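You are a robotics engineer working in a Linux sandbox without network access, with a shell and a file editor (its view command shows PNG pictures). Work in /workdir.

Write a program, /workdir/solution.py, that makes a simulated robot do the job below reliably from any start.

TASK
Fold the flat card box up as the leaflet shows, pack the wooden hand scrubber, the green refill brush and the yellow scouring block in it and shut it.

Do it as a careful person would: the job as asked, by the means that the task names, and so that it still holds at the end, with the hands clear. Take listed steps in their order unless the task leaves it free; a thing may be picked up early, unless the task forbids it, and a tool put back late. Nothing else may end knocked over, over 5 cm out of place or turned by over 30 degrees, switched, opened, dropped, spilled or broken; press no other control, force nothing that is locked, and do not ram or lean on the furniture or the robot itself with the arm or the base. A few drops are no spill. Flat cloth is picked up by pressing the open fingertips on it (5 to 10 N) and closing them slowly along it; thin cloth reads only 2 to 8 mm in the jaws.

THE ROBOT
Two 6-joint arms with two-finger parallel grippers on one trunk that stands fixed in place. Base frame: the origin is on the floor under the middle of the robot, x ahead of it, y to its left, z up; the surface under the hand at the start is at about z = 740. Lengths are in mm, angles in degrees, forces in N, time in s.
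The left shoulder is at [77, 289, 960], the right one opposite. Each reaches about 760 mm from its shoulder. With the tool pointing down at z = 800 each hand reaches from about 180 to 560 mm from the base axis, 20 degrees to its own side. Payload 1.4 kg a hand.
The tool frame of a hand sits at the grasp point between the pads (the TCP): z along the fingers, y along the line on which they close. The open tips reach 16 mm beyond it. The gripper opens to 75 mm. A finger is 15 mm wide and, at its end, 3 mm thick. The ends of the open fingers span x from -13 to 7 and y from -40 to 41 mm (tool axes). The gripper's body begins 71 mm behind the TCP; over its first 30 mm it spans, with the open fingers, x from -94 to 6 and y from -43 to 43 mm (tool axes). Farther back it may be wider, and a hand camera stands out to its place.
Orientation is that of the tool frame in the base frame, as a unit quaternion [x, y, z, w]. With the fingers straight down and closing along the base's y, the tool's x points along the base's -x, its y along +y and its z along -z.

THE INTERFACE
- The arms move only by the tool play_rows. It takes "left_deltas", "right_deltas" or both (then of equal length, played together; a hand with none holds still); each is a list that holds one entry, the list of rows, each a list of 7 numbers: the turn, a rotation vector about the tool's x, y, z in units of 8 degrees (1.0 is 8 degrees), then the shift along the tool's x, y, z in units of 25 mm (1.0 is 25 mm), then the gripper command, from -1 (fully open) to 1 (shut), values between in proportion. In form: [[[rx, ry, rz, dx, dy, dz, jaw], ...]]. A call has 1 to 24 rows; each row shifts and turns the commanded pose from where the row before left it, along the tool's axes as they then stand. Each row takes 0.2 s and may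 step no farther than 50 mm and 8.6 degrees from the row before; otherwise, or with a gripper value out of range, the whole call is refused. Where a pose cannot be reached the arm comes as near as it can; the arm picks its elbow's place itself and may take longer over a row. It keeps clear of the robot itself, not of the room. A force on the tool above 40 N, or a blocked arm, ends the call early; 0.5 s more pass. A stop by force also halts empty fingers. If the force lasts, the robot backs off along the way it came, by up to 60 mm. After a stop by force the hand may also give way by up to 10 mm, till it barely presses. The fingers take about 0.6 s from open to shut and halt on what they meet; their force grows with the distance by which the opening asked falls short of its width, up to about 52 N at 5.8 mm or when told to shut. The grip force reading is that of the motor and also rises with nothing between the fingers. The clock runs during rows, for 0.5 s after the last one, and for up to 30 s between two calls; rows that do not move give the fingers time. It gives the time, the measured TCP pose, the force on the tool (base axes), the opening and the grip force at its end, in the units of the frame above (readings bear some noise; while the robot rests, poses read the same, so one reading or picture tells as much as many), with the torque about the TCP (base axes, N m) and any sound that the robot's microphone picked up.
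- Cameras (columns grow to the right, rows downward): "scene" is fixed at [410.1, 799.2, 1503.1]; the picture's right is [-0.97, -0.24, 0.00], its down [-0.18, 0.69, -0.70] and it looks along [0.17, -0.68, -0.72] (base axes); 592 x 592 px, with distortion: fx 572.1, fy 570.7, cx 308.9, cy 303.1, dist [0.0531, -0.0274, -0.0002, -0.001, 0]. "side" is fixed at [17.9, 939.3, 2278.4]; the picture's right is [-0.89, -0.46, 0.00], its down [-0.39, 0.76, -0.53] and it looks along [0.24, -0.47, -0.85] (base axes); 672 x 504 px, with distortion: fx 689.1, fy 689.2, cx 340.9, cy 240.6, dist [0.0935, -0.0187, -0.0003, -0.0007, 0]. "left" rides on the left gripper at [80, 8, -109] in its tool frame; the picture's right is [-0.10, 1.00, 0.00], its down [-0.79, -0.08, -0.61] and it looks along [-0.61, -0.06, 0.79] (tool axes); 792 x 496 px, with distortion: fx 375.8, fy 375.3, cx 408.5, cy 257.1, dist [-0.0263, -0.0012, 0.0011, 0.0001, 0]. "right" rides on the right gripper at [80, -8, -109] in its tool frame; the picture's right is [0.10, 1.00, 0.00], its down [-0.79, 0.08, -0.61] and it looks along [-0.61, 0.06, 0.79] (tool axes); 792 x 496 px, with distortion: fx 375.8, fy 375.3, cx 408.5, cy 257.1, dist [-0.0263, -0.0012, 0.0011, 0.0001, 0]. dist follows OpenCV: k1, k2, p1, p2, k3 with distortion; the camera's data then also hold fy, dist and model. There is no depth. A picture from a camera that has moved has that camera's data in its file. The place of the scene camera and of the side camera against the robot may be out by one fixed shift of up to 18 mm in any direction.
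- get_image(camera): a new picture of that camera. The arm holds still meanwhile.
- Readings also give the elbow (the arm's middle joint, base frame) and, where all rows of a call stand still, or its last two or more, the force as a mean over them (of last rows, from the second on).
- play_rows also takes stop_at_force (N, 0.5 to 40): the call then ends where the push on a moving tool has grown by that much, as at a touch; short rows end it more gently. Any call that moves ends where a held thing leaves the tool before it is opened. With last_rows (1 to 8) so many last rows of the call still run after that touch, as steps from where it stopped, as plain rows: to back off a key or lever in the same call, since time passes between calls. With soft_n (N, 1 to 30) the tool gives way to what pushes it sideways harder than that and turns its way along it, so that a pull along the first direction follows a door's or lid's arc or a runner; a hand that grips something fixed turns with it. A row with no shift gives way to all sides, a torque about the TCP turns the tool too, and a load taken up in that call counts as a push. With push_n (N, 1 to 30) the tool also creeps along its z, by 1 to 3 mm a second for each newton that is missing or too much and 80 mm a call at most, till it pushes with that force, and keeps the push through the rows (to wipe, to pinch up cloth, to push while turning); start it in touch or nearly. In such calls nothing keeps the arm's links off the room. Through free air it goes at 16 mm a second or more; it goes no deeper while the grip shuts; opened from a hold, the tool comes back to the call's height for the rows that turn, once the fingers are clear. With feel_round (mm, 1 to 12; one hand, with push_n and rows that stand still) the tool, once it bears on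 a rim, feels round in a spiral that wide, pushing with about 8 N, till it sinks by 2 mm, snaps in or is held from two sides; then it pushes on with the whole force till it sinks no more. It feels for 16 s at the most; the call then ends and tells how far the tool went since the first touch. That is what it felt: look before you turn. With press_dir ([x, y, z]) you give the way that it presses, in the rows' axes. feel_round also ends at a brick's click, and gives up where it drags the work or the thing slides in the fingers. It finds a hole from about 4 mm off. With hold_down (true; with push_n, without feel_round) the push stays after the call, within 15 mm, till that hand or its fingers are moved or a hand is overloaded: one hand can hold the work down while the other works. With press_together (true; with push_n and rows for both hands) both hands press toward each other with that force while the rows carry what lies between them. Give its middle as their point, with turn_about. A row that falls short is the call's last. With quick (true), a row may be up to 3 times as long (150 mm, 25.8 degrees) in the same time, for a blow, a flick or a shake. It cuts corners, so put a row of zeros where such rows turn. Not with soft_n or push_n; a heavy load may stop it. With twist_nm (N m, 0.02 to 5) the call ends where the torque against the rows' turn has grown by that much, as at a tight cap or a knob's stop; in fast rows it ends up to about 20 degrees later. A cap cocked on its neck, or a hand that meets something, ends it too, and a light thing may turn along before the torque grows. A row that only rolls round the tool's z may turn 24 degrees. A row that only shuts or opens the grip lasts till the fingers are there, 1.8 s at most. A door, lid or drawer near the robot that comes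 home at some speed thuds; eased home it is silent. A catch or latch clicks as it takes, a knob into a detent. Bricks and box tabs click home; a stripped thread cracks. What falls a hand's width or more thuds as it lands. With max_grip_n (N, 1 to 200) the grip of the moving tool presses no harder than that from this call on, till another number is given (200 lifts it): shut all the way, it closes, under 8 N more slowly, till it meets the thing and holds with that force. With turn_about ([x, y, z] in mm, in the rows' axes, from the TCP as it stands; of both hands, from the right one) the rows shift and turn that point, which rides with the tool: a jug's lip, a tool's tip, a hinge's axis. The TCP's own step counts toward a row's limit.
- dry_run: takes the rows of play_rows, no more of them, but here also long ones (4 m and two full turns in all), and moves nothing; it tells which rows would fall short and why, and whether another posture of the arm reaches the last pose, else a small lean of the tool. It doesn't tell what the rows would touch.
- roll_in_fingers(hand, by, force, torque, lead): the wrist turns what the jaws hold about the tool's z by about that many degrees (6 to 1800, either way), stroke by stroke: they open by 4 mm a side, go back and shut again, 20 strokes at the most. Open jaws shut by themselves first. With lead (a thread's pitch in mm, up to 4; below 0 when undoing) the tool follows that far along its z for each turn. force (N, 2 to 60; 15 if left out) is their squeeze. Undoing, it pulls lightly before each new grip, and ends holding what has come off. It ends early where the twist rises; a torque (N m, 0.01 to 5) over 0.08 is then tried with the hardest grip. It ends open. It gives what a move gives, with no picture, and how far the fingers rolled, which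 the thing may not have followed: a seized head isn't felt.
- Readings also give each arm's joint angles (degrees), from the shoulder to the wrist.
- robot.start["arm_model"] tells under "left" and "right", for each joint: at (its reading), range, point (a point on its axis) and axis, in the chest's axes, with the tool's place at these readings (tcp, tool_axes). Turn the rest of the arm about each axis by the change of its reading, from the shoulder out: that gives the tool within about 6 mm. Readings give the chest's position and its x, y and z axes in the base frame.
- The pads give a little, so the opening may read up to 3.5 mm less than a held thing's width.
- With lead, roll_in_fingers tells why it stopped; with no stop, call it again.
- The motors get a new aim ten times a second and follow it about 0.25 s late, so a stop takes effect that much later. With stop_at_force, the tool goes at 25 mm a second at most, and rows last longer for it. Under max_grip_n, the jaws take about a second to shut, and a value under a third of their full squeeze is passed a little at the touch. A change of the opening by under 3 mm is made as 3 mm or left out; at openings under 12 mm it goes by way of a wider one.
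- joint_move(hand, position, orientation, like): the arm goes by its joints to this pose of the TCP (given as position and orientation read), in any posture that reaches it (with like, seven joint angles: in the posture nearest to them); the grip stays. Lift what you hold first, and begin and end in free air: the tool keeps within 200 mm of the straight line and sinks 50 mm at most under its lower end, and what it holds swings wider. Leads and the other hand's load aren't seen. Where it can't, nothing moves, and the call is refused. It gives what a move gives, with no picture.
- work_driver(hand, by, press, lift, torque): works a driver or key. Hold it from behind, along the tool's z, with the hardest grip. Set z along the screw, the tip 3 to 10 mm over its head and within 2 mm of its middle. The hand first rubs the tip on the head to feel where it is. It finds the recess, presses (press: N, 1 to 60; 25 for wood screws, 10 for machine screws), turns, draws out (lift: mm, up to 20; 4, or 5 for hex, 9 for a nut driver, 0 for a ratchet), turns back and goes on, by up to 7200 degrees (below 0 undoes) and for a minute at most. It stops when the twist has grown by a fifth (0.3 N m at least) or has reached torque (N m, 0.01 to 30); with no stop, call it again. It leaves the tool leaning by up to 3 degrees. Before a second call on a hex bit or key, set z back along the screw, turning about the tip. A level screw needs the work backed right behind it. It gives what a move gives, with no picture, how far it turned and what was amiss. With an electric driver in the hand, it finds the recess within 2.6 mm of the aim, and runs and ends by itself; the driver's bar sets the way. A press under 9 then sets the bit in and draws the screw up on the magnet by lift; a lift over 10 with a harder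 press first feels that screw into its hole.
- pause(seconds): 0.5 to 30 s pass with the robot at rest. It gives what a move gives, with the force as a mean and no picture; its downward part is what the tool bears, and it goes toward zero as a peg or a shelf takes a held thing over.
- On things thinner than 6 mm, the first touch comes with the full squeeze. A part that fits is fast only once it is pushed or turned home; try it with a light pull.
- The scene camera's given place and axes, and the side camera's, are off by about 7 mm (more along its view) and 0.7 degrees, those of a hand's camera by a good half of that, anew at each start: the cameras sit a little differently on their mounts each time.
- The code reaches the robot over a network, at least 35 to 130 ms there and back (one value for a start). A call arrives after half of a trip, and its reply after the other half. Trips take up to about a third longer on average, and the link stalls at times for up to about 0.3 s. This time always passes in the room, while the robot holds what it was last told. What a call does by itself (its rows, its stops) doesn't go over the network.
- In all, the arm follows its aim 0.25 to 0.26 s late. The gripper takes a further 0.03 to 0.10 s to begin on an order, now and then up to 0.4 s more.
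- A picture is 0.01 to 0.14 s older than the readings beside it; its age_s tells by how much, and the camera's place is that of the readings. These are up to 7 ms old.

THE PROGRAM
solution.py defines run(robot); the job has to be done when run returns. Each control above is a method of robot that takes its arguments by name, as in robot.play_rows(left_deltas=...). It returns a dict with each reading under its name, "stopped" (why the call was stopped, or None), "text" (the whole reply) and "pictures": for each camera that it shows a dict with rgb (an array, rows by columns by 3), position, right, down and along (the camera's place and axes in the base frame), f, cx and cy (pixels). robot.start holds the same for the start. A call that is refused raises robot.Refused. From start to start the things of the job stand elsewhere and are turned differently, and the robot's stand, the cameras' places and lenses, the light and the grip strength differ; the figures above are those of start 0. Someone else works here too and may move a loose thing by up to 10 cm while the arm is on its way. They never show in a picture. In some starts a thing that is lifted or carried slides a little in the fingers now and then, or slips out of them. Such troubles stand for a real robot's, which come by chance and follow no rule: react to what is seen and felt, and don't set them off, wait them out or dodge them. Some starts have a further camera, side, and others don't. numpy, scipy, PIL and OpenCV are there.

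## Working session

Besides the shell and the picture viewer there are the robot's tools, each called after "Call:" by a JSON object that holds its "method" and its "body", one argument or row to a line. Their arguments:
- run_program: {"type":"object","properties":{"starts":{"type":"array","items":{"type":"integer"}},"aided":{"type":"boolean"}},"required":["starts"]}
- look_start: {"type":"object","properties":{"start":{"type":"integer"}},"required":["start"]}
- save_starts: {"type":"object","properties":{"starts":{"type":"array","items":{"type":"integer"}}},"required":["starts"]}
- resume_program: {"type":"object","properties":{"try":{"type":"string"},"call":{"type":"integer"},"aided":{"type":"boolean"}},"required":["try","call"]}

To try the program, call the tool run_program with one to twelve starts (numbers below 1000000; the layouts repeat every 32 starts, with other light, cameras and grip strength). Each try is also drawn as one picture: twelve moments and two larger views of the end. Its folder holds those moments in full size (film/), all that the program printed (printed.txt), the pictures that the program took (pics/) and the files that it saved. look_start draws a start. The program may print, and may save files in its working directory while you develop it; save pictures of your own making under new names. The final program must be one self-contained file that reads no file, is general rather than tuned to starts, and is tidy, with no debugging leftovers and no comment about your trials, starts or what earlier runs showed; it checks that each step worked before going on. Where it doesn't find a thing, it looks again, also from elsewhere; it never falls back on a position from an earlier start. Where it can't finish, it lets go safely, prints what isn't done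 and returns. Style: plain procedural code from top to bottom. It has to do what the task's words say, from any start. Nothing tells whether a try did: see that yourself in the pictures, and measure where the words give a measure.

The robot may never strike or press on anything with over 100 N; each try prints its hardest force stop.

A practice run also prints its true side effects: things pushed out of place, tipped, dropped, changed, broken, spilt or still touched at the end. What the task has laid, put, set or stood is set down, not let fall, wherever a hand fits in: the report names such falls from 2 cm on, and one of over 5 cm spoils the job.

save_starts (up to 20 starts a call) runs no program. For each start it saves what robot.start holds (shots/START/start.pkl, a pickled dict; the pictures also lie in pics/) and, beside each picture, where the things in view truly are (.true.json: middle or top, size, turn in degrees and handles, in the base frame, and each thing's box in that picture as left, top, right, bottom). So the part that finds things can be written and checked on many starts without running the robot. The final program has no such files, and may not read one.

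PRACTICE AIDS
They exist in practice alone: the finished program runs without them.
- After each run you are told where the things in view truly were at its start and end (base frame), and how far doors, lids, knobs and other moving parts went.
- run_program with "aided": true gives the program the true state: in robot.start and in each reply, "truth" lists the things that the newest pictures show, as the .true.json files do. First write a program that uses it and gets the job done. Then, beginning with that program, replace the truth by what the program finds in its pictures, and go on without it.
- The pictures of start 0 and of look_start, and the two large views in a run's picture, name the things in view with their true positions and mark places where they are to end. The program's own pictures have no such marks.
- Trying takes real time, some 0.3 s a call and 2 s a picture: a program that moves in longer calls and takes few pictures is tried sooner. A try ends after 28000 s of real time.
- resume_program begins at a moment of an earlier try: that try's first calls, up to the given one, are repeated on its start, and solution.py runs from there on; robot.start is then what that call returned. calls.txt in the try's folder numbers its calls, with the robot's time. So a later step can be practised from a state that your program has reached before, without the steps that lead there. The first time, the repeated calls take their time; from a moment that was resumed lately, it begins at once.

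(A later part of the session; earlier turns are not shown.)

```bash
cd /workdir/dev && ls -la && cat a_geom.py b_move.py
```

```text
total 248
drwxr-xr-x 2 agent agent  4096 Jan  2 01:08 .
drwxr-xr-x 8 agent agent  4096 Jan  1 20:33 ..
-rw-r--r-- 1 agent agent  5082 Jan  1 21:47 a_geom.py
-rw-r--r-- 1 agent agent  2326 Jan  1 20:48 an4.py
-rw-r--r-- 1 agent agent   576 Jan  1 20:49 an5.py
-rw-r--r-- 1 agent agent  1146 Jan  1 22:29 an6.py
-rw-r--r-- 1 agent agent   676 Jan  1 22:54 an7.py
-rw-r--r-- 1 agent agent   747 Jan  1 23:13 an8.py
-rw-r--r-- 1 agent agent  4821 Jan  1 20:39 arm.py
-rwxr-xr-x 1 agent agent    81 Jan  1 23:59 b.sh
-rw-r--r-- 1 agent agent  5701 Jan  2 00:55 b_move.py
-rw-r--r-- 1 agent agent  3595 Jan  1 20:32 blank0.py
-rw-r--r-- 1 agent agent  1516 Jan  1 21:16 body0.py
-rw-r--r-- 1 agent agent  9354 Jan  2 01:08 c_model.py
-rw-r--r-- 1 agent agent  8152 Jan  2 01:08 c_model_old.py
-rw-r--r-- 1 agent agent  6394 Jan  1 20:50 cal.py
-rwxr-xr-x 1 agent agent   227 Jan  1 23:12 ck.sh
-rw-r--r-- 1 agent agent 15737 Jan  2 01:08 d_fold.py
-rw-r--r-- 1 agent agent  8034 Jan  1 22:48 d_fold_old.py
-rw-r--r-- 1 agent agent 15863 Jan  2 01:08 d_fold_old2.py
-rw-r--r-- 1 agent agent  1132 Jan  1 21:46 e10.py
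-rw-r--r-- 1 agent agent  1105 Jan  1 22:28 e11.py
-rw-r--r-- 1 agent agent  2638 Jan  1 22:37 e12.py
-rw-r--r-- 1 agent agent   756 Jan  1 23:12 e13.py
-rw-r--r-- 1 agent agent   349 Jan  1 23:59 e14.py
-rw-r--r-- 1 agent agent   166 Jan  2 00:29 e15.py
-rw-r--r-- 1 agent agent   916 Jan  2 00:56 e16.py
-rw-r--r-- 1 agent agent   806 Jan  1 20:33 e2.py
-rw-r--r-- 1 agent agent   629 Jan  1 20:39 e3.py
-rw-r--r-- 1 agent agent  1406 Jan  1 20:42 e4.py
-rw-r--r-- 1 agent agent   926 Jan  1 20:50 e5.py
-rw-r--r-- 1 agent agent   959 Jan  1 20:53 e6.py
-rw-r--r-- 1 agent agent  1056 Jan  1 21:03 e7.py
-rw-r--r-- 1 agent agent   983 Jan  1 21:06 e8.py
-rw-r--r-- 1 agent agent  2375 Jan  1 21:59 e9.py
-rw-r--r-- 1 agent agent   347 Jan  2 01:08 ex.py
-rw-r--r-- 1 agent agent  3559 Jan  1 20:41 fing0.py
-rw-r--r-- 1 agent agent  2831 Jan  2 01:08 harness.py
-rw-r--r-- 1 agent agent  1660 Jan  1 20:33 kin0.py
-rwxr-xr-x 1 agent agent    93 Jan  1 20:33 mk.sh
-rw-r--r-- 1 agent agent  1870 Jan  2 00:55 mock.py
-rw-r--r-- 1 agent agent     0 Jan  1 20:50 mockfix.py
-rw-r--r-- 1 agent agent   481 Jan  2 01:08 off.py
-rw-r--r-- 1 agent agent   667 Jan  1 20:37 plot.py
-rwxr-xr-x 1 agent agent   179 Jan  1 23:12 pr.sh
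-rw-r--r-- 1 agent agent   922 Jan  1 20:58 sheet.py
-rw-r--r-- 1 agent agent   696 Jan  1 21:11 top.py
-rw-r--r-- 1 agent agent  2469 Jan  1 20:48 vis.py
-rw-r--r-- 1 agent agent  1427 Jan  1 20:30 vlib.py
import cv2
import numpy as np
from scipy.ndimage import map_coordinates
from scipy.optimize import least_squares
from scipy.spatial.transform import Rotation

HANDS = ('left', 'right')
SIDE = {'left': 1, 'right': -1}
OTHER = {'left': 'right', 'right': 'left'}
TABLE = 740.
S = {}  # what is known so far: the robot, each hand, the box


class Setback(Exception):
    """A step did not work."""


# ---------------------------------------------------------------- poses (4 x 4, any batch shape)

def vec(*parts):
    return np.stack(np.broadcast_arrays(*[np.asarray(p, float) for p in parts]), -1)


def shift(t):
    t = np.asarray(t, float)
    T = np.zeros(t.shape[:-1] + (4, 4)) + np.eye(4)
    T[..., :3, 3] = t
    return T


def turn(v):
    """Rotation by a rotation vector in degrees."""
    v = np.radians(v)
    T = shift(0 * v)
    T[..., :3, :3] = Rotation.from_rotvec(v.reshape(-1, 3)).as_matrix().reshape(v.shape + (3,))
    return T


def turn_of(T):
    return np.degrees(Rotation.from_matrix(T[:3, :3]).as_rotvec())


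def axis_turn(i, j, angle):
    a = np.radians(angle)
    T = np.zeros(np.shape(a) + (4, 4)) + np.eye(4)
    T[..., i, i] = T[..., j, j] = np.cos(a)
    T[..., j, i] = np.sin(a)
    T[..., i, j] = -np.sin(a)
    return T


def rx(angle):
    return axis_turn(1, 2, angle)


def ry(angle):
    return axis_turn(2, 0, angle)


def rz(angle):
    return axis_turn(0, 1, angle)


def inv(T):
    return np.linalg.inv(T)


def apply(T, X):
    """Carries the points X (n x 3, or one) by T."""
    X = np.asarray(X, float)
    t = T[..., :3, 3] if X.ndim == 1 else T[..., None, :3, 3]
    return X @ np.swapaxes(T[..., :3, :3], -1, -2) + t


def between(A, B, t):
    t = np.asarray(t, float)[..., None]
    return shift(t * (B - A)[:3, 3]) @ A @ turn(t * turn_of(inv(A) @ B))


def nudge(x, about):
    return shift(x[:3] + about) @ turn(x[3:6]) @ shift(-about)


def norm(v):
    return np.linalg.norm(v, axis=-1)


def cosd(a):
    return np.cos(np.radians(a))


def sind(a):
    return np.sin(np.radians(a))


def atand(y, x):
    return np.degrees(np.arctan2(y, x))


def wrap(a):
    return (a + 180) % 360 - 180


DOWN = ry(180)


# ---------------------------------------------------------------- the arm

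LIMITS = np.array([[-148, 173], [-88, 118], [25, 175], [-88, 88], [2, 178], [-118, 118]], float)
UPPER, FORE, WRIST, TOOL = 264., np.array([245., 0, 60]), 74., np.array([44., 0, 166.25])
FRICTION = np.array([.42, 1.3, .9, .85, .85, .65])  # degrees of lag at which a joint starts to move
STIFFNESS = np.radians([80, 80, 80, 10, 10, 10]) * 1000  # N mm a degree
FLEX = .1  # share of a load's deflection that the links add to the motors'
TIP = np.array([1.3, 0, 15.5])  # between the fingertips, tool frame


def shoulder(h):
    return np.array([60., 300 * SIDE[h], 960])


def links(h, q):
    """Frames of the six joints and of the TCP."""
    s, q = SIDE[h], np.moveaxis(np.asarray(q, float), -1, 0)
    F = [shift(shoulder(h)) @ rz(-s * q[0])]
    F.append(F[-1] @ shift([20, 0, 0]) @ ry(q[1]))
    F.append(F[-1] @ shift([0, 0, UPPER]) @ ry(q[2] - 90))
    F.append(F[-1] @ shift(FORE) @ ry(q[3] - 90))
    F.append(F[-1] @ shift([0, 0, -WRIST]) @ rx(s * (q[4] - 90)))
    F.append(F[-1] @ rz(s * q[5]))
    return F + [F[-1] @ DOWN @ shift(TOOL)]


def fk(h, q):
    return links(h, q)[6]


def jacobian(h, q, point):
    """Shift (mm) and turn of a point of the tool for each radian of each joint."""
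    F, s = links(h, q), SIDE[h]
    axes = [f[..., :3, i] * k for f, i, k in zip(F, (2, 1, 1, 1, 0, 2), (-s, 1, 1, 1, s, s))]
    shifts = [np.cross(axis, apply(F[6], point) - f[..., :3, 3]) for f, axis in zip(F, axes)]
    return np.concatenate([np.stack(shifts, -1), np.stack(axes, -1)], -2)


def ik(h, T):
    s, w = SIDE[h], apply(T, -TOOL) - shoulder(h)
    heading = atand(w[..., 1], w[..., 0])
    L = rz(-heading) @ T
    roll = np.degrees(np.arcsin(np.clip(L[..., 1, 2], -1, 1)))
    pitch = atand(-L[..., 0, 2], -L[..., 2, 2])
    out = norm(w[..., :2]) - 20 + WRIST * sind(pitch)
    up = w[..., 2] + WRIST * cosd(pitch)
    d, fore = np.hypot(out, up), norm(FORE)
    q2 = atand(out, up) - np.degrees(np.arccos(np.clip((UPPER**2 + d * d - fore**2) / (2 * UPPER * d), -1, 1)))
    elbow = np.degrees(np.arccos(np.clip((UPPER**2 + fore**2 - d * d) / (2 * UPPER * fore), -1, 1)))
    q3 = 180 + atand(FORE[2], FORE[0]) - elbow - np.maximum(d - UPPER - fore, 0)
    M = rx(-roll) @ ry(-pitch) @ L @ DOWN
    return vec(-s * heading, q2, q3, pitch + 180 - q2 - q3, 90 + s * roll, s * atand(M[..., 1, 0], M[..., 0, 0]))


def margin(q):
    return np.minimum(q - LIMITS[:, 0], LIMITS[:, 1] - q).min(-1)


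def true_pose(h, q=None, cal=None):
    """Where the TCP really is. cal holds the joints' offsets and the shifts of shoulder and tool."""
    cal = S[h]['cal'] if cal is None else cal
    q = S[h]['q'] - FLEX * S[h]['load'] if q is None else q
    return shift(cal[6:9]) @ fk(h, q + cal[:6]) @ shift(cal[9:])


def joints(h, T):
    cal = S[h]['cal']
    return ik(h, shift(-cal[6:9]) @ T @ shift(-cal[9:])) - cal[:6]


# ---------------------------------------------------------------- moving

def read_pose(h):
    T = shift(S['reply'][h + '_position'])
    T[:3, :3] = Rotation.from_quat(S['reply'][h + '_orientation']).as_matrix()
    return T


def read(reply):
    """Takes in a reply; the pose reading refines the rounded joint angles."""
    S['reply'] = reply
    for h in HANDS:
        q = np.delete(reply[h + '_joint angles'], 2)
        T, T0 = read_pose(h), fk(h, q)
        miss = np.r_[(T - T0)[:3, 3], np.radians(turn_of(T @ inv(T0)))]
        weight = np.repeat([10, 1000], 3)
        A = np.vstack([np.radians(jacobian(h, q, np.zeros(3))) * weight[:, None], np.eye(6) * 30])
        S[h]['q'] = q + np.linalg.lstsq(A, np.r_[miss * weight, np.zeros(6)], rcond=None)[0]


def relax(h):
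    """Commands the pose in which the arm stands: after a stop its last command is unknown."""
    hand, reply = S[h], S['reply']
    hand['command'], hand['load'] = hand['q'].copy(), np.zeros(6)
    try:
        read(S['robot'].joint_move(hand=h, position=list(reply[h + '_position']),
                                   orientation=list(reply[h + '_orientation']), like=list(reply[h + '_joint angles'])))
    except S['robot'].Refused as e:
        print('REFUSED', e)


def send(h, commands, gaps=None):
    """Plays joint commands, one a row (more where the step is long), with the openings in mm."""
    hand, rows = S[h], []
    for i, q in enumerate(commands):
        q = np.clip(q, LIMITS[:, 0] - [0, 0, 9, 0, 0, 0], LIMITS[:, 1])
        step = inv(fk(h, hand['command'])) @ fk(h, q)
        n = int(max(norm(step[:3, 3]) / 42, norm(turn_of(step)) / 7.5)) + 1
        T = fk(h, np.linspace(hand['command'], q, n + 1))
        hand['command'] = q
        if gaps is not None:
            hand['gap'] = float(gaps[min(i, len(gaps) - 1)])
        for step in inv(T[:-1]) @ T[1:]:
            rows.append(np.r_[turn_of(step) / 8, step[:3, 3] / 25, 1 - hand['gap'] / 37.5].tolist())
    for i in range(0, len(rows), 24):
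        read(S['robot'].play_rows(**{h + '_deltas': [rows[i:i + 24]]}))
        odd = [l for l in S['reply']['text'].split('\n') if not l.startswith(('left', 'right', 't:', 'chest'))]
        if odd:
            print('ODD', odd, [k for k in S['reply'] if not k.startswith(('left_', 'right_', 'chest'))])
        if 'held thing' in (S['reply']['stopped'] or ''):
            for arm in (OTHER[h], h):
                wanted, load = S[arm]['command'], S[arm]['load']
                relax(arm)
                send(arm, [wanted] * 2)
                S[arm]['load'] = load
            return
        if S['reply']['stopped'] or 'out of reach' in S['reply']['text']:
            print('STOP', S['reply']['stopped'], [l for l in S['reply']['text'].split('\n') if 'out of reach' in l])
            for arm in HANDS:
                relax(arm)
            raise Setback(f'the {h} arm was held up')


def load_for(h, q, force, point=TIP):
    """The joints' deflection with which a point of the tool pushes with this force."""
    return (np.asarray(force, float)[..., None] * jacobian(h, q, point)[..., :3, :]).sum(-2) / STIFFNESS


def follow(h, path, gaps=None, load=0., tail=2):
    """Runs through joint positions, with the lag of friction and of a load added in advance."""
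    hand, commands = S[h], []
    last = hand['q'] - FLEX * hand['load']
    drag = np.clip((hand['command'] - hand['q'] - hand['load']) / FRICTION, -1, 1)
    loads = np.broadcast_to(load, np.shape(path))
    for q, load in zip(path, loads):
        drag = np.clip(drag + (q - last) / .15 + (load - hand['load']) / FRICTION, -1, 1)
        commands.append(q + FRICTION * drag + (1 + FLEX) * load)
        last, hand['load'] = q, load
    send(h, commands + commands[-1:] * tail, gaps)


def settle(h, q):
    """Takes out what is left of the lag, in free air."""
    hand = S[h]
    for _ in range(4):
        if norm(apply(fk(h, q), TIP) - apply(fk(h, hand['q']), TIP)) < 1.2:
            break
        miss, lag = q - hand['q'], hand['command'] - hand['q']
        command = np.where(lag * np.sign(miss) > .75 * FRICTION, hand['command'] + .9 * miss,
                           q + .85 * FRICTION * np.sign(miss))
        send(h, [np.where(np.abs(miss) < .08, hand['command'], command)] * 2)


def line(h, T, step=15):
    A = true_pose(h)
    n = int(max(norm((T - A)[:3, 3]) / step, norm(turn_of(inv(A) @ T)) / 6)) + 1
    return joints(h, between(A, T, np.arange(1, n + 1) / n))


def go(h, T, step=15, gap=None, force=(0, 0, 0), point=TIP, exact=False):
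    """Moves along a straight line; a force builds up on the way, an earlier one fades."""
    path = line(h, T, step)
    load = np.linspace(S[h]['load'], load_for(h, path[-1], force, point), len(path) + 1)[1:]
    follow(h, path, None if gap is None else [gap], load)
    if exact:
        settle(h, path[-1])


def servo(h, poses, gaps=None, most=12., gain=.8, point=TIP):
    """Moves through poses against a load, which is learnt from the lag and kept under most (N)."""
    path = joints(h, poses).reshape(-1, 6)
    follow(h, path, gaps, S[h]['load'], tail=1)
    miss = path[-1] - (S[h]['q'] - FLEX * S[h]['load'])
    if norm(apply(fk(h, path[-1]), point) - apply(true_pose(h, cal=np.zeros(12)), point)) > 22:
        raise Setback(f'the {h} hand met more than a crease')
    load = S[h]['load'] + gain * miss
    J = jacobian(h, path[-1], point) * np.repeat([1, 30], 3)[:, None]
    force = norm(np.linalg.lstsq(J.T, load * STIFFNESS, rcond=1e-3)[0][:3])
    S[h]['next'] = load * min(1, most / (force + 1e-6))
    follow(h, path[-1:], None, S[h]['next'], tail=1)
    return force


def set_gap(h, gap):
    send(h, [S[h]['command']] * 5, [gap])
```

```bash
cd /workdir/dev && cat c_model.py
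```

```text
# ---------------------------------------------------------------- the box
# The blank's frame has its origin under the middle of the base, y toward the lid and z up. A panel has a parent,
# the direction in which it leaves its crease, the crease's distance and an outline. A state of the box gives its
# place (x, y, yaw), how far it is tipped onto its back and each panel's angle; the values may be arrays.

CARD = 3.
UP = np.array([0, 0, 1.])


def mirrored(half):
    return half + [(-x, y) for x, y in half[::-1]]


PANELS = {
    'base': (None, (0, 0), 0, mirrored([(96.5, -76.6), (96.5, 76.4)])),
    'front wall': ('base', (0, -1), 76.6, mirrored([(97, -129.8), (97, -76.6)])),
    'wall top': ('front wall', (0, -1), 129.8, mirrored([(94.5, -136.6), (94.5, -129.8)])),
    'inner wall': ('wall top', (0, -1), 136.6, mirrored([(93, -187.3), (94.3, -136.6)])),
    'back wall': ('base', (0, 1), 76.4, mirrored([(97, 76.4), (97, 129.3)])),
    'lid': ('back wall', (0, 1), 129.3, mirrored([(92, 129.3), (92, 272.2)])),
    'lid flap': ('lid', (0, 1), 272.2, mirrored([(88, 272.2), (77, 317)])),
}
for hand_name in HANDS:
    sx = -SIDE[hand_name]
    for part, parent, way, crease, outline in (
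            ('side', 'base', (sx, 0), 96.5, [(96.5, -74), (150, -74), (150, 74), (96.5, 74)]),
            ('front ear', hand_name + ' side', (0, -1), 73.2,
             [(100, -132), (139.5, -132), (148, -112.5), (148, -73.2), (100, -73.2)]),
            ('back ear', hand_name + ' side', (0, 1), 73.2,
             [(100, 73.2), (148, 73.2), (148, 112.5), (139.5, 132), (100, 132)]),
            ('lid wing', 'lid', (sx, 0), 92,
             [(92, 132), (103, 137), (115, 147), (126, 160), (133, 172), (137, 185), (137, 248), (92, 265)])):
        PANELS[hand_name + ' ' + part] = (parent, way, crease, [(sx * x, y) for x, y in outline[::sx]])

# On the flat blank: x out along the panel, y along its crease, z up.
CREASES = {name: rz(atand(dy, dx)) @ shift([distance, 0, CARD / 2]) for name, (_, (dx, dy), distance, _) in PANELS.items()}


def state(changes):
    return {**S['box'], **changes}


def stages(changes, at):
    """The states at these places along a chain of changes; place 0 is the present state."""
    chain = [S['box']]
    for change in changes:
        chain.append({**chain[-1], **change})
    return {key: np.interp(at, np.arange(len(chain)), [box[key] for box in chain]) for key in S['box']}


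def blank_pose(box=None):
    box = box or S['box']
    return shift(vec(box['x'], box['y'], TABLE)) @ rz(box['yaw'])


def folded(name, angle):
    return CREASES[name] @ ry(-np.asarray(angle, float)) @ inv(CREASES[name])


def panel_poses(box=None):
    """For each panel, what carries it from the flat blank to its place in the robot's frame."""
    box = box or S['box']
    poses = {'base': blank_pose(box) @ folded('back wall', -box['tip'])}
    for name, (parent, *_) in PANELS.items():
        if parent:
            poses[name] = poses[parent] @ folded(name, box[name])
    return poses


def plane(name, box=None):
    """The crease frame of a panel, turned with the panel."""
    return panel_poses(box)[name] @ CREASES[name]


def hinge(name):
    """The crease frame of a panel as it would be with the panel unfolded."""
    return plane(name, state({name: 0}))


def face(name, box, radius, along=0., off=0.):
    """The point at a distance off from the outer face of a panel."""
    return (plane(name, box) @ shift(vec(radius, along, -CARD / 2 - np.asarray(off, float))))[..., :3, 3]


def lying():
    return [name for name, T in panel_poses().items() if T[2, 2] > .99 and T[2, 3] < TABLE + 15]


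# ---------------------------------------------------------------- clearance (the arm as a set of balls)

FINGER_SECTIONS = [(15.5, -4.2, 6.8, 2.4), (-13, -26, 8.6, 7), (-29, -38.5, 9, 12), (-47, -62, 10, 19),
                   (-64, -94, 10, 27)]  # z, least x, most x, thickness
TIP_BALLS = 18  # the first balls are those of the fingers' ends


def finger_section(z):
    sections = np.array(FINGER_SECTIONS[::-1])
    return [np.interp(z, sections[:, 0], sections[:, i]) for i in (1, 2, 3)]


def tool_balls(h):
    """Rows of middle, radius and the way in which the ball moves as the jaws open."""
    balls = []
    for z, n in ((12, 3), (0, 3), (-13, 3), (-28, 3), (-45, 4), (-63, 5)):
        x0, x1, thick = finger_section(z)
        r = thick / 2 + .5
        balls += [(x, s * thick / 2, z, r, s) for x in np.linspace(x0 + r, x1 - r, n) for s in (1, -1)]
    balls += [(x, y, -87, 18, 0) for x in (-78, -44, -10) for y in (-27, 0, 27)]
    balls += [(-44, 0, z, 31, 0) for z in (-115, -145, -175)]
    balls += [(x, 0, -120, 8, 0) for x in (0, 20, 40, 60)] + [(87, 8 * SIDE[h], -117, 18, 0)]
    return np.array(balls)


TOOL_BALLS = {h: tool_balls(h) for h in HANDS}
LINK_BALLS = [(4, np.array([(64, 0, 0, 37)])), (3, np.array([(0, 0, 0, 44)])),
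              (2, np.array([(0, 0, 0, 50)] + [(x, 0, 60, 38) for x in (40, 90, 140, 190)])),
              (1, np.array([(0, 0, z, 42) for z in (70, 135, 200)]))]


def arm_balls(h, q, gap):
    """Middles and radii."""
    F, tool = links(h, q + S[h]['cal'][:6]), TOOL_BALLS[h]
    middles = [apply(F[6], tool[:, :3] + vec(0, np.multiply.outer(gap, tool[:, 4]) / 2, 0))]
    middles += [apply(F[i], balls[:, :3]) for i, balls in LINK_BALLS]
    return np.concatenate(middles, -2) + S[h]['cal'][6:9], np.concatenate([tool[:, 3]] + [b[:, 3] for _, b in LINK_BALLS])


def box_distance(points, box=None, skip=()):
    least = np.full(points.shape[:-1], 1e6)
    for name, T in panel_poses(box).items():
        if name not in skip:
            outline = np.array(PANELS[name][3])
            X = apply(inv(T), points)
            X -= np.clip(X, np.r_[outline.min(0), 0], np.r_[outline.max(0), CARD])
            least = np.minimum(least, np.einsum('...i,...i', X, X))
    return np.sqrt(least)


def plate_distance(points):
    """To the plate that carries the arms."""
    return np.hypot(np.maximum(points[..., 0] - 196, 0), np.maximum(np.abs(points[..., 2] - 853) - 45, 0))


def room_distance(points):
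    return np.minimum(points[..., 2] - TABLE, plate_distance(points))


def arm_distance(points, balls):
    middles, radii = balls
    squared = (points**2).sum(-1)[..., None] - 2 * points @ middles.T + (middles**2).sum(-1)
    return (np.sqrt(np.maximum(squared, 0)) - radii).min(-1)


def other_arm(h):
    return arm_balls(OTHER[h], S[OTHER[h]]['q'], S[OTHER[h]]['gap'])


def clearance(h, q, gap, box=None, other=None, skip=(), tips=True):
    """Least distance of the arm from box, room and other arm; with tips False the fingers' ends may touch."""
    middles, radii = arm_balls(h, q, gap)
    near = np.minimum(box_distance(middles, box, skip), room_distance(middles)) - radii
    if not tips:
        near = near[..., TIP_BALLS:]
    apart = (arm_distance(middles, other) - radii).min(-1) - 12 if other else 1e3
    return np.minimum(near.min(-1), apart)


def search(score, low, high):
    """The best set of parameters within bounds, and its score; score takes many sets at once."""
    rng = np.random.default_rng(0)
    low, high = np.array(low, float), np.array(high, float)
    X = rng.uniform(low, high, (400, len(low)))
    for spread in (.2, .12, .08, .05, .03, .02):
        best = X[np.argsort(-score(X))[:8]]
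        X = np.vstack([best, np.clip(np.repeat(best, 12, 0) + rng.normal(0, spread, (96, len(low))) * (high - low),
                                     low, high)])
    scores = score(X)
    return X[scores.argmax()], scores.max()


def merit(q, clear, wanted=12):
    """0 where the joints and the clearance leave enough to spare, about -1 where they leave nothing."""
    return np.minimum(margin(q) / 10 - 1, 0) + np.minimum(clear / wanted - 1, 0)


def travel(h, goal, gap=None):
    """Takes the arm through free air to these joint angles, by a detour where need be."""
    start, other = S[h]['q'], other_arm(h)
    gaps = {S[h]['gap'], S[h]['gap'] if gap is None else gap}
    rng = np.random.default_rng(0)

    def clear(q):
        return np.min([clearance(h, q, g, other=other) for g in gaps], 0)

    t = np.linspace(0, 1, 25)[:, None]
    wanted = np.minimum(np.minimum(clear(start) - 2 + 150 * t[:, 0], clear(goal) - 2 + 150 * t[::-1, 0]), 25)
    routes = [np.broadcast_to(start, (25, 6)) + t * (goal - start)]
    for size in (4, 8, 16, 30, 45):
        if (clear(routes[0]) >= wanted).all():
            break
        bends = rng.normal(0, size, (2, 60, 1, 6))
        tries = routes[0] + 6 * t * (1 - t) * (bends[0] * t + bends[1] * (1 - t))
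        tries = np.concatenate([routes[0][None], np.clip(tries, LIMITS[:, 0] + 2, LIMITS[:, 1] - 2)])
        length = norm(np.diff(tries, axis=1)).sum(1)
        routes = tries[np.argsort(length / 100 - np.minimum(clear(tries) - wanted, 0).min(1))]
    if (clear(routes[0]) - wanted).min() < -8:
        print('TRAVEL tight', h, (clear(routes[0]) - wanted).min())
    route = routes[0]
    along = np.r_[0, np.cumsum(np.abs(np.diff(route, axis=0)).max(1) + 1e-6)]
    n = int(along[-1] / 5) + 3
    at = along[-1] * (.6 * np.arange(1, n + 1) / n + .4 * sind(90 * np.arange(1, n + 1) / n)**2)
    follow(h, vec(*[np.interp(at, along, joint) for joint in route.T]), None if gap is None else [gap])


def park(h):
    travel(h, np.array([-30, 0, 95, 70, 90, 0.]))
```

```bash
cd /workdir/dev && cat d_fold.py
```

```text
# ---------------------------------------------------------------- planning a stroke

def leaning(P):
    """Tool orientations from rows of (lean toward x, lean toward y, roll): where the wrist goes."""
    return turn(vec(-P[..., 1], P[..., 0], 0)) @ rz(P[..., 2]) @ DOWN


def backed(T, distance):
    return T @ shift([0, 0, -distance])


def plan_stroke(h, poses, gaps, boxes, low, high, cost, skip=(), other=None):
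    """The best parameters of a stroke. poses(P) gives the tool's pose at each of the box's states."""
    def score(P):
        T = poses(P[:, None])
        q = joints(h, T)
        jumps = np.abs(np.diff(q, axis=1)).max((1, 2)) > 120
        return (merit(q, clearance(h, q, gaps, boxes, other, skip, False), 5).min(1) - cost(P) - 3 * jumps
                + merit(joints(h, backed(T[:, [0, -1]], 50)), 99).min(1) / 2)

    return search(score, low, high)


def swept_balls(h, poses, gap, force=(0, 0, 0)):
    """The room that an arm takes in these poses, and where it is commanded to be to push with this force."""
    q = joints(h, poses).reshape(-1, 6)
    middles, radii = arm_balls(h, np.vstack([q, q + load_for(h, q, force)]), gap)
    return middles.reshape(-1, 3), np.tile(radii, len(middles))


def join(*balls):
    return [np.concatenate(b) for b in zip(*balls)]


def plan_hold(h, other, boxes, low, high, aim=(0, 0)):
    """A pose in which the shut fingertips press the card down, clear of the other arm and of the panels."""
    flat = lying()

    def poses(P):
        return blank_pose() @ shift(vec(P[..., 3], P[..., 4], CARD)) @ leaning(P) @ shift(-TIP)

    def score(P):
        T = poses(P)
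        q = joints(h, T)
        every = np.repeat(q[:, None], np.broadcast(*boxes.values()).size, 1)
        tips = np.repeat(apply(T, TIP)[:, None, None], every.shape[1], 1)
        clear = np.minimum(clearance(h, every, 0, boxes, tips=False), box_distance(tips, boxes, flat)[..., 0] - 6).min(1)
        pressed = q + load_for(h, q, -24 * UP)
        middles, radii = arm_balls(h, np.array([q, pressed]), 0)
        clear = np.minimum(clear, (plate_distance(middles) - radii).min((0, 2)) + 5)
        apart = (arm_distance(middles, other) - radii).min((0, 2))
        J = np.swapaxes(jacobian(h, q, TIP), -1, -2)
        friction = norm(norm(np.linalg.pinv(J)[:, :3] * STIFFNESS * FRICTION))
        return (merit(q, np.minimum(clear, apart / 2)) + merit(joints(h, backed(T, 70)), 99) + merit(pressed, 99) / 2
                - friction / 25 + .25 + np.minimum(apart / 60 - 1, 0) / 3
                - (norm(P[:, :2]) / 100)**2 - (norm(P[:, 3:] - aim) / 300)**2)

    best, value = search(score, (-50, -50, -180, *low), (50, 50, 180, *high))
    print('hold', h, best.round(), round(value, 2))
    return poses(best), value


def hold(h, T, against=(0, 0, 0), force=20):
    travel(h, joints(h, backed(T, 70)), 0)
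    go(h, backed(T, 6), exact=True)
    q = joints(h, T)
    load = load_for(h, q, -force * UP)
    felt = np.linalg.solve(jacobian(h, q, TIP).T, STIFFNESS * (load + np.clip(load, -FRICTION, FRICTION)))[:3]
    go(h, T, step=2, force=-force * min(1, 25 / norm(felt)) * UP)
    if norm(against):
        follow(h, [q], load=S[h]['load'] + load_for(h, q, against))
    hand, share = S[h], min(1, 28 / norm(S['reply'][h + '_wrist_force']))
    send(h, [hand['q'] + share * (hand['command'] - hand['q'])] * 2)
    S[h]['holds'] = T


def let_go(h):
    T = S[h].pop('holds')
    go(h, shift(4 * UP) @ T, step=2)
    go(h, backed(T, 70))


def ease_off(h, poses, gaps=None):
    follow(h, joints(h, poses), gaps, np.linspace(S[h]['load'], 0, len(poses) + 1)[1:])


def pusher(name, points, tilt, lean, flip, reach):
    """Poses in which the jaws close across a panel's crease and a fingertip is at the points. The wrist tilts
    outward and leans along the crease; reach is the fingertip's distance outward from the middle of the jaws."""
    out, sign = outward(name), np.where(flip > 0, 1, -1)
    R = rz(atand(out[1], out[0])) @ ry(tilt) @ rx(lean) @ rz(-90 * sign) @ DOWN
    return shift(points) @ R @ shift(-TIP - vec(0, sign * reach, 0))


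def outward(name):
    return (blank_pose() @ CREASES[name])[:3, 0]


def pry(h, name, P, edge, pushes):
    """Raises a flat panel's edge along these points: the outer finger bears on it and takes it along by friction."""
    out = outward(name)
    poses = pusher(name, edge, P[0], P[1], P[2], 37.5)
    finger = TIP + [0, 37.5 * np.sign(out @ poses[0][:3, 1]), 0]
    travel(h, joints(h, shift(5 * out + 45 * UP) @ poses[0]), 75)
    go(h, shift(5 * out + 5 * UP) @ poses[0], exact=True)
    go(h, shift(5 * out - 2 * UP) @ poses[0])
    go(h, shift(-UP) @ poses[0], force=-pushes[0] * out, point=finger)
    show('bears', h, None, finger, take=False)
    q = joints(h, poses[1:])
    follow(h, q, load=load_for(h, q, -pushes[1:, None] * out, finger))
    show('pried', h, h, finger, take=False)
    go(h, shift(30 * out) @ poses[-1], step=8)
    show('off', h, h, finger)


def finger_points(gap):
    points = []
    for z in np.arange(15.5, -45, -2):
        x0, x1, thick = finger_section(z)
        points += [(x, s * y, z) for x in np.linspace(x0, x1, 4) for y in (gap / 2, gap / 2 + thick) for s in (1, -1)]
    return np.array(points)


def pushed_angle(name, T, points):
    """The angle to which these points of the tool, at pose T, push a panel from its outer face."""
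    X = apply(inv(hinge(name)) @ T, points)
    r = np.hypot(X[:, 0], X[:, 2])
    angles = (atand(X[:, 2], X[:, 0]) + 90) % 360 - 90 + atand(CARD / 2, r)
    return angles[r < FLAPS[name][0]].max(initial=0)


# ---------------------------------------------------------------- the sides and the lid's wings

FLAPS = {}  # width, middle of the straight edge, room along it, where the other hand may hold
for hand_name in HANDS:
    FLAPS[hand_name + ' side'] = 53.5, 0, 25, (-75, -55), (75, 55), (0, 0)
    FLAPS[hand_name + ' lid wing'] = 45, -212 * SIDE[hand_name], 12, (-70, 165), (70, 255), (0, 212)


def side_poses(name, P, a):
    """The parameters: tilt while prying, lean, which finger, place along the crease, tilt while pushing."""
    points = face(name, state({name: a}), FLAPS[name][0] + np.interp(a, [-8, 3, 45], [8.5, -2.5, -11.5]), P[..., 3], .5)
    points[..., 2] = np.maximum(points[..., 2], TABLE + 3)
    return pusher(name, points, P[..., 4], P[..., 1], P[..., 2], 17)


def plan_side(h, name):
    width, middle, room, *holding = FLAPS[name]
    a = np.array([0, 40, -8, 90, 155.])
    boxes = state({name: np.maximum(a, 0)})

    def poses(P):
        edge = face(name, state({name: a[:2]}), width, P[..., 3])
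        return np.concatenate([pusher(name, edge, P[..., 0], P[..., 1], P[..., 2], 37.5), side_poses(name, P, a[2:])], -3)

    P, value = plan_stroke(h, poses, [75, 75, 34, 34, 34], boxes, (6, -15, -1, middle - room, 25),
                           (16, 15, 1, middle + room, 45),
                           lambda P: (((P - [8, 0, 0, middle, 38]) / [30, 50, 99, 100, 50])**2).sum(1))
    out = outward(name)
    work = join(swept_balls(h, poses(P)[:2], 75, -12 * out), swept_balls(h, poses(P)[3:], 34, -5 * out - 6 * UP))
    T, held = plan_hold(OTHER[h], work, state({name: a[[0, 3, 4]]}), *holding)
    print(name, h, P.round(), round(value, 2))
    return value + held, h, P, T


def fold_side(h, name, P, goal):
    if S['box'][name] < 15:
        pry(h, name, P, face(name, state({name: np.linspace(0, 42, 11)}), FLAPS[name][0], P[3]), np.full(11, 10.))
        aim = -8.
        go(h, shift(12 * UP) @ side_poses(name, P, aim), gap=34)
    else:
        aim = S['box'][name] - 22
        travel(h, joints(h, backed(side_poses(name, P, aim), 50)), 34)
    go(h, side_poses(name, P, aim), exact=True)
    finger = TIP + [0, 17 * np.sign(P[2]), 0]
    show('under', h, h, finger, take=False)
    points = finger_points(34)
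    points = points[points[:, 1] * finger[1] > 0]
    for _ in range(15):
        step = min(goal - aim, 20 if aim < 100 else 10)
        force = servo(h, side_poses(name, P, aim + step * np.array([.25, .5, .75, 1])), most=14, point=finger)
        aim += step
        got = pushed_angle(name, true_pose(h), points)
        print(' [%.0f %.0f %.0fN]' % (aim, got, force), end='')
        if got > goal - 2:
            break
    show('over', h, h, finger, take=False)
    ease_off(h, side_poses(name, P, np.linspace(aim, 70, 9)))
    set_gap(h, 60)
    go(h, backed(true_pose(h), 50))
    S['box'][name] = 85


# ---------------------------------------------------------------- the ears

def ear_poses(name, P, a):
    """The shut fingertips go round low down. The parameters are the tool's leans and roll, at 0 and at 155."""
    low = apply(inv(CREASES[name]) @ CREASES[PANELS[name][0]], [6, 0, 0])[1]
    points = face(name, state({name: a}), 47, low, 4)
    points[..., 2] = TABLE + 8
    late = np.clip(np.asarray(a) / 155, 0, 1)[..., None]
    return shift(points) @ leaning(P[..., :3] * (1 - late) + (P[..., 3:] + P[..., :3] * [0, 0, 1]) * late) @ shift(-TIP)


def plan_ear(h, name):
    """The fingers must meet the ear at its lower edge: higher up they would push the side over instead."""
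    a = np.array([-30, 0, 30, 55, 110, 155.])
    planes = plane(name, state({name: a}))
    x0, x1, thick = finger_section(-29)
    corners = [(x, y, -29) for x in (x0, x1) for y in (-thick, thick)]

    def cost(P):
        spare = -apply(inv(planes) @ ear_poses(name, P[:, None], a), corners)[..., 2].max(2)
        return np.maximum([4, 11, 10, 5, -8, -2] - spare, 0).max(1) / 10 + ((P / [120, 120, 999, 90, 90, 400])**2).sum(1)

    P, value = plan_stroke(h, lambda P: ear_poses(name, P, a), 0, None, (-45, -45, -180, -40, -40, -120),
                           (45, 45, 180, 40, 40, 120), cost, [name])
    work = swept_balls(h, ear_poses(name, P, a), 0, 4 * planes[:, :3, 2])
    T, held = plan_hold(OTHER[h], work, state({name: a[1::2]}), (-70, -120), (70, 160))
    print(name, h, P.round(), round(value, 2))
    return value + held, h, P, T


def fold_ear(h, name, P, goal):
    a = np.linspace(S['box'][name] - 20, goal, 31)
    path = ear_poses(name, P, a)
    travel(h, joints(h, backed(path[0], 60)), 0)
    go(h, path[0], exact=True)
    for i in range(1, 31, 5):
        servo(h, path[i:i + 5], most=6)
    show('over', h, h, take=False)
    ease_off(h, ear_poses(name, P, np.linspace(goal, 60, 14)))
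    go(h, backed(true_pose(h), 60))
    S['box'][name] = 83


# ---------------------------------------------------------------- the front wall

ROLL = np.array([  # front wall, both creases of its top, fingertip from the inner wall's crease, tilt, opening
    (0, 0, 42, 44, 0), (20, 6, 36, 44, 0), (45, 14, 32, 40, 0), (75, 14, 30, 35, 24), (90, 24, 31, 35, 52),
    (90, 55, 33, 42, 55), (90, 80, 35, 36, 53), (90, 105, 36, 25, 48), (90, 130, 37, 10, 38), (90, 150, 38, 0, 27)], float)
FRONT = ('front wall', 'wall top', 'inner wall')


def roll_state(k):
    wall, top, radius, tilt, gap = [np.interp(k, np.arange(len(ROLL)), column) for column in ROLL.T]
    wall = np.maximum(wall, S['box']['front wall'] - 8)
    top = np.maximum(top, S['box']['wall top'] + S['box']['inner wall'] + np.minimum(top, 16))
    return state(dict(zip(FRONT, (wall, top / 2, top / 2)))), radius, tilt, gap


def roll_poses(P, k):
    """The inner finger pushes the inner wall up and over, while the outer one comes to back the front wall.
    The parameters: tilt while prying, lean, which finger, place along the crease."""
    box, radius, tilt, gap = roll_state(k)
    points = face('inner wall', box, radius, P[..., 3], 1.5)
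    points[..., 2] = np.maximum(points[..., 2], TABLE + 4)
    return pusher('front wall', points, tilt, P[..., 1], P[..., 2], -gap / 2)


def plan_front(h, name):
    k = np.array([0, 0, 2, 4, 6, 9])

    def poses(P):
        edge = face(name, state({name: [0]}), 110.7, P[..., 3])
        return np.concatenate([pusher(name, edge, P[..., 0], P[..., 1], P[..., 2], 37.5), roll_poses(P, k[1:])], -3)

    P, value = plan_stroke(h, poses, [75, *ROLL[k[1:], 4]], roll_state(k)[0], (6, -12, -1, -18), (16, 12, 1, 18),
                           lambda P: (((P - [8, 0, 0, 0]) / [30, 40, 99, 60])**2).sum(1), FRONT)
    work = swept_balls(h, poses(P), 50, -5 * outward(name) - 2 * UP)
    T, held = plan_hold(OTHER[h], work, roll_state(k[1::2])[0], (-70, 0), (70, 55), (0, 15))
    print(name, h, P.round(), round(value, 2))
    return value + held, h, P, T


def fold_front(h, name, P, _):
    a = np.linspace(0, 22, 13)
    pry(h, name, P, face('inner wall', state(dict.fromkeys(FRONT, a)), 50.7, P[3]), np.interp(a, [2, 10], [10, 8]))
    start = shift(15 * outward(name)) @ roll_poses(P, 0)
    go(h, backed(start, 50), gap=0)
    go(h, start, exact=True)
    go(h, roll_poses(P, 0), step=5)
    show('under', h, h, take=False)
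    for k in range(len(ROLL) - 1):
        steps = k + np.arange(1, 7) / 6
        force = servo(h, roll_poses(P, steps), roll_state(steps)[3], most=9)
        show('k%d %.0fN gap %.0f' % (k + 1, force, S['reply'][h + '_finger_gap']), h, h, take=False)
    low = pusher(name, face(name, state({name: 90}), 9, P[3], -5), 0, P[1], P[2], 0)
    for gap in (27, 22, 26, 20):
        q = joints(h, low)
        here = (true_pose(h) - low)[2, 3]
        follow(h, [q] * 3, [gap], load_for(h, q, -min(max(20 - .6 * here, 4), 12) * UP))
        show('down %d' % gap, h, h, take=False)
    follow(h, joints(h, true_pose(h)[None]))
    set_gap(h, 0)
    show('squeezed gap %.1f' % S['reply'][h + '_finger_gap'], h, h, take=False)
    set_gap(h, 30)
    go(h, backed(true_pose(h), 60))


# ---------------------------------------------------------------- moving a panel, or the box, in a pinch

def pinch_poses(name, boxes, P):
    """The fingers on both faces of a panel. The parameters: the tips' distance from its crease, their place along
    the crease, the tool's lean along it, and which way round the hand is."""
    return (plane(name, boxes) @ shift(vec(P[..., 0], P[..., 1], 0)) @ rz(P[..., 2] - 90) @ rx(90)
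            @ rz(180 * (P[..., 3] > 0)) @ shift(-TIP))


def plan_pinch(h, name, changes, radius, room=45, lean=55, other=None):
    boxes = stages(changes, np.r_[0, np.linspace(0, len(changes), 3 * len(changes) + 1)])
    gaps = np.r_[40, np.full(3 * len(changes) + 1, 3)]
    P, value = plan_stroke(h, lambda P: pinch_poses(name, boxes, P), gaps, boxes, (radius, -room, -lean, -1),
                           (radius, room, lean, 1), lambda P: (P[:, 1] / 150)**2 + (P[:, 2] / 120)**2, [name], other)
    print('pinch', h, name, P.round(), round(value, 2))
    return value, h, name, P


def pinch(h, T, gap=40):
    travel(h, joints(h, backed(T, 55)), gap)
    go(h, T, exact=True)
    set_gap(h, 0)
    print('gap', S['reply'][h + '_finger_gap'])


def unpinch(h, gap=30):
    follow(h, joints(h, true_pose(h)[None]))
    set_gap(h, gap)
    go(h, backed(true_pose(h), 55))


def lead(h, name, P, changes, most=6):
    """Takes the pinched panel through these changes of the box."""
    for change in changes:
        ends = pinch_poses(name, stages([change], [0, 1]), P)
        n = int(max(norm((ends[1] - ends[0])[:3, 3]) / 9, norm(turn_of(inv(ends[0]) @ ends[1])) / 3.5)) + 2
        path = pinch_poses(name, stages([change], np.arange(1, n + 1) / n), P)
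        for part in np.array_split(path, n // 8 + 1):
            force = servo(h, part, most=most, gain=.6)
            show('lead %.0fN' % force, h, h, take=False)
        S['box'].update(change)


def carry(changes, hands=HANDS, walls=('left side', 'right side')):
    _, h, name, P = max(plan_pinch(h, name, changes, 30) for h in hands for name in walls)
    pinch(h, pinch_poses(name, S['box'], P))
    lead(h, name, P, changes)
    unpinch(h)
    park(h)
```

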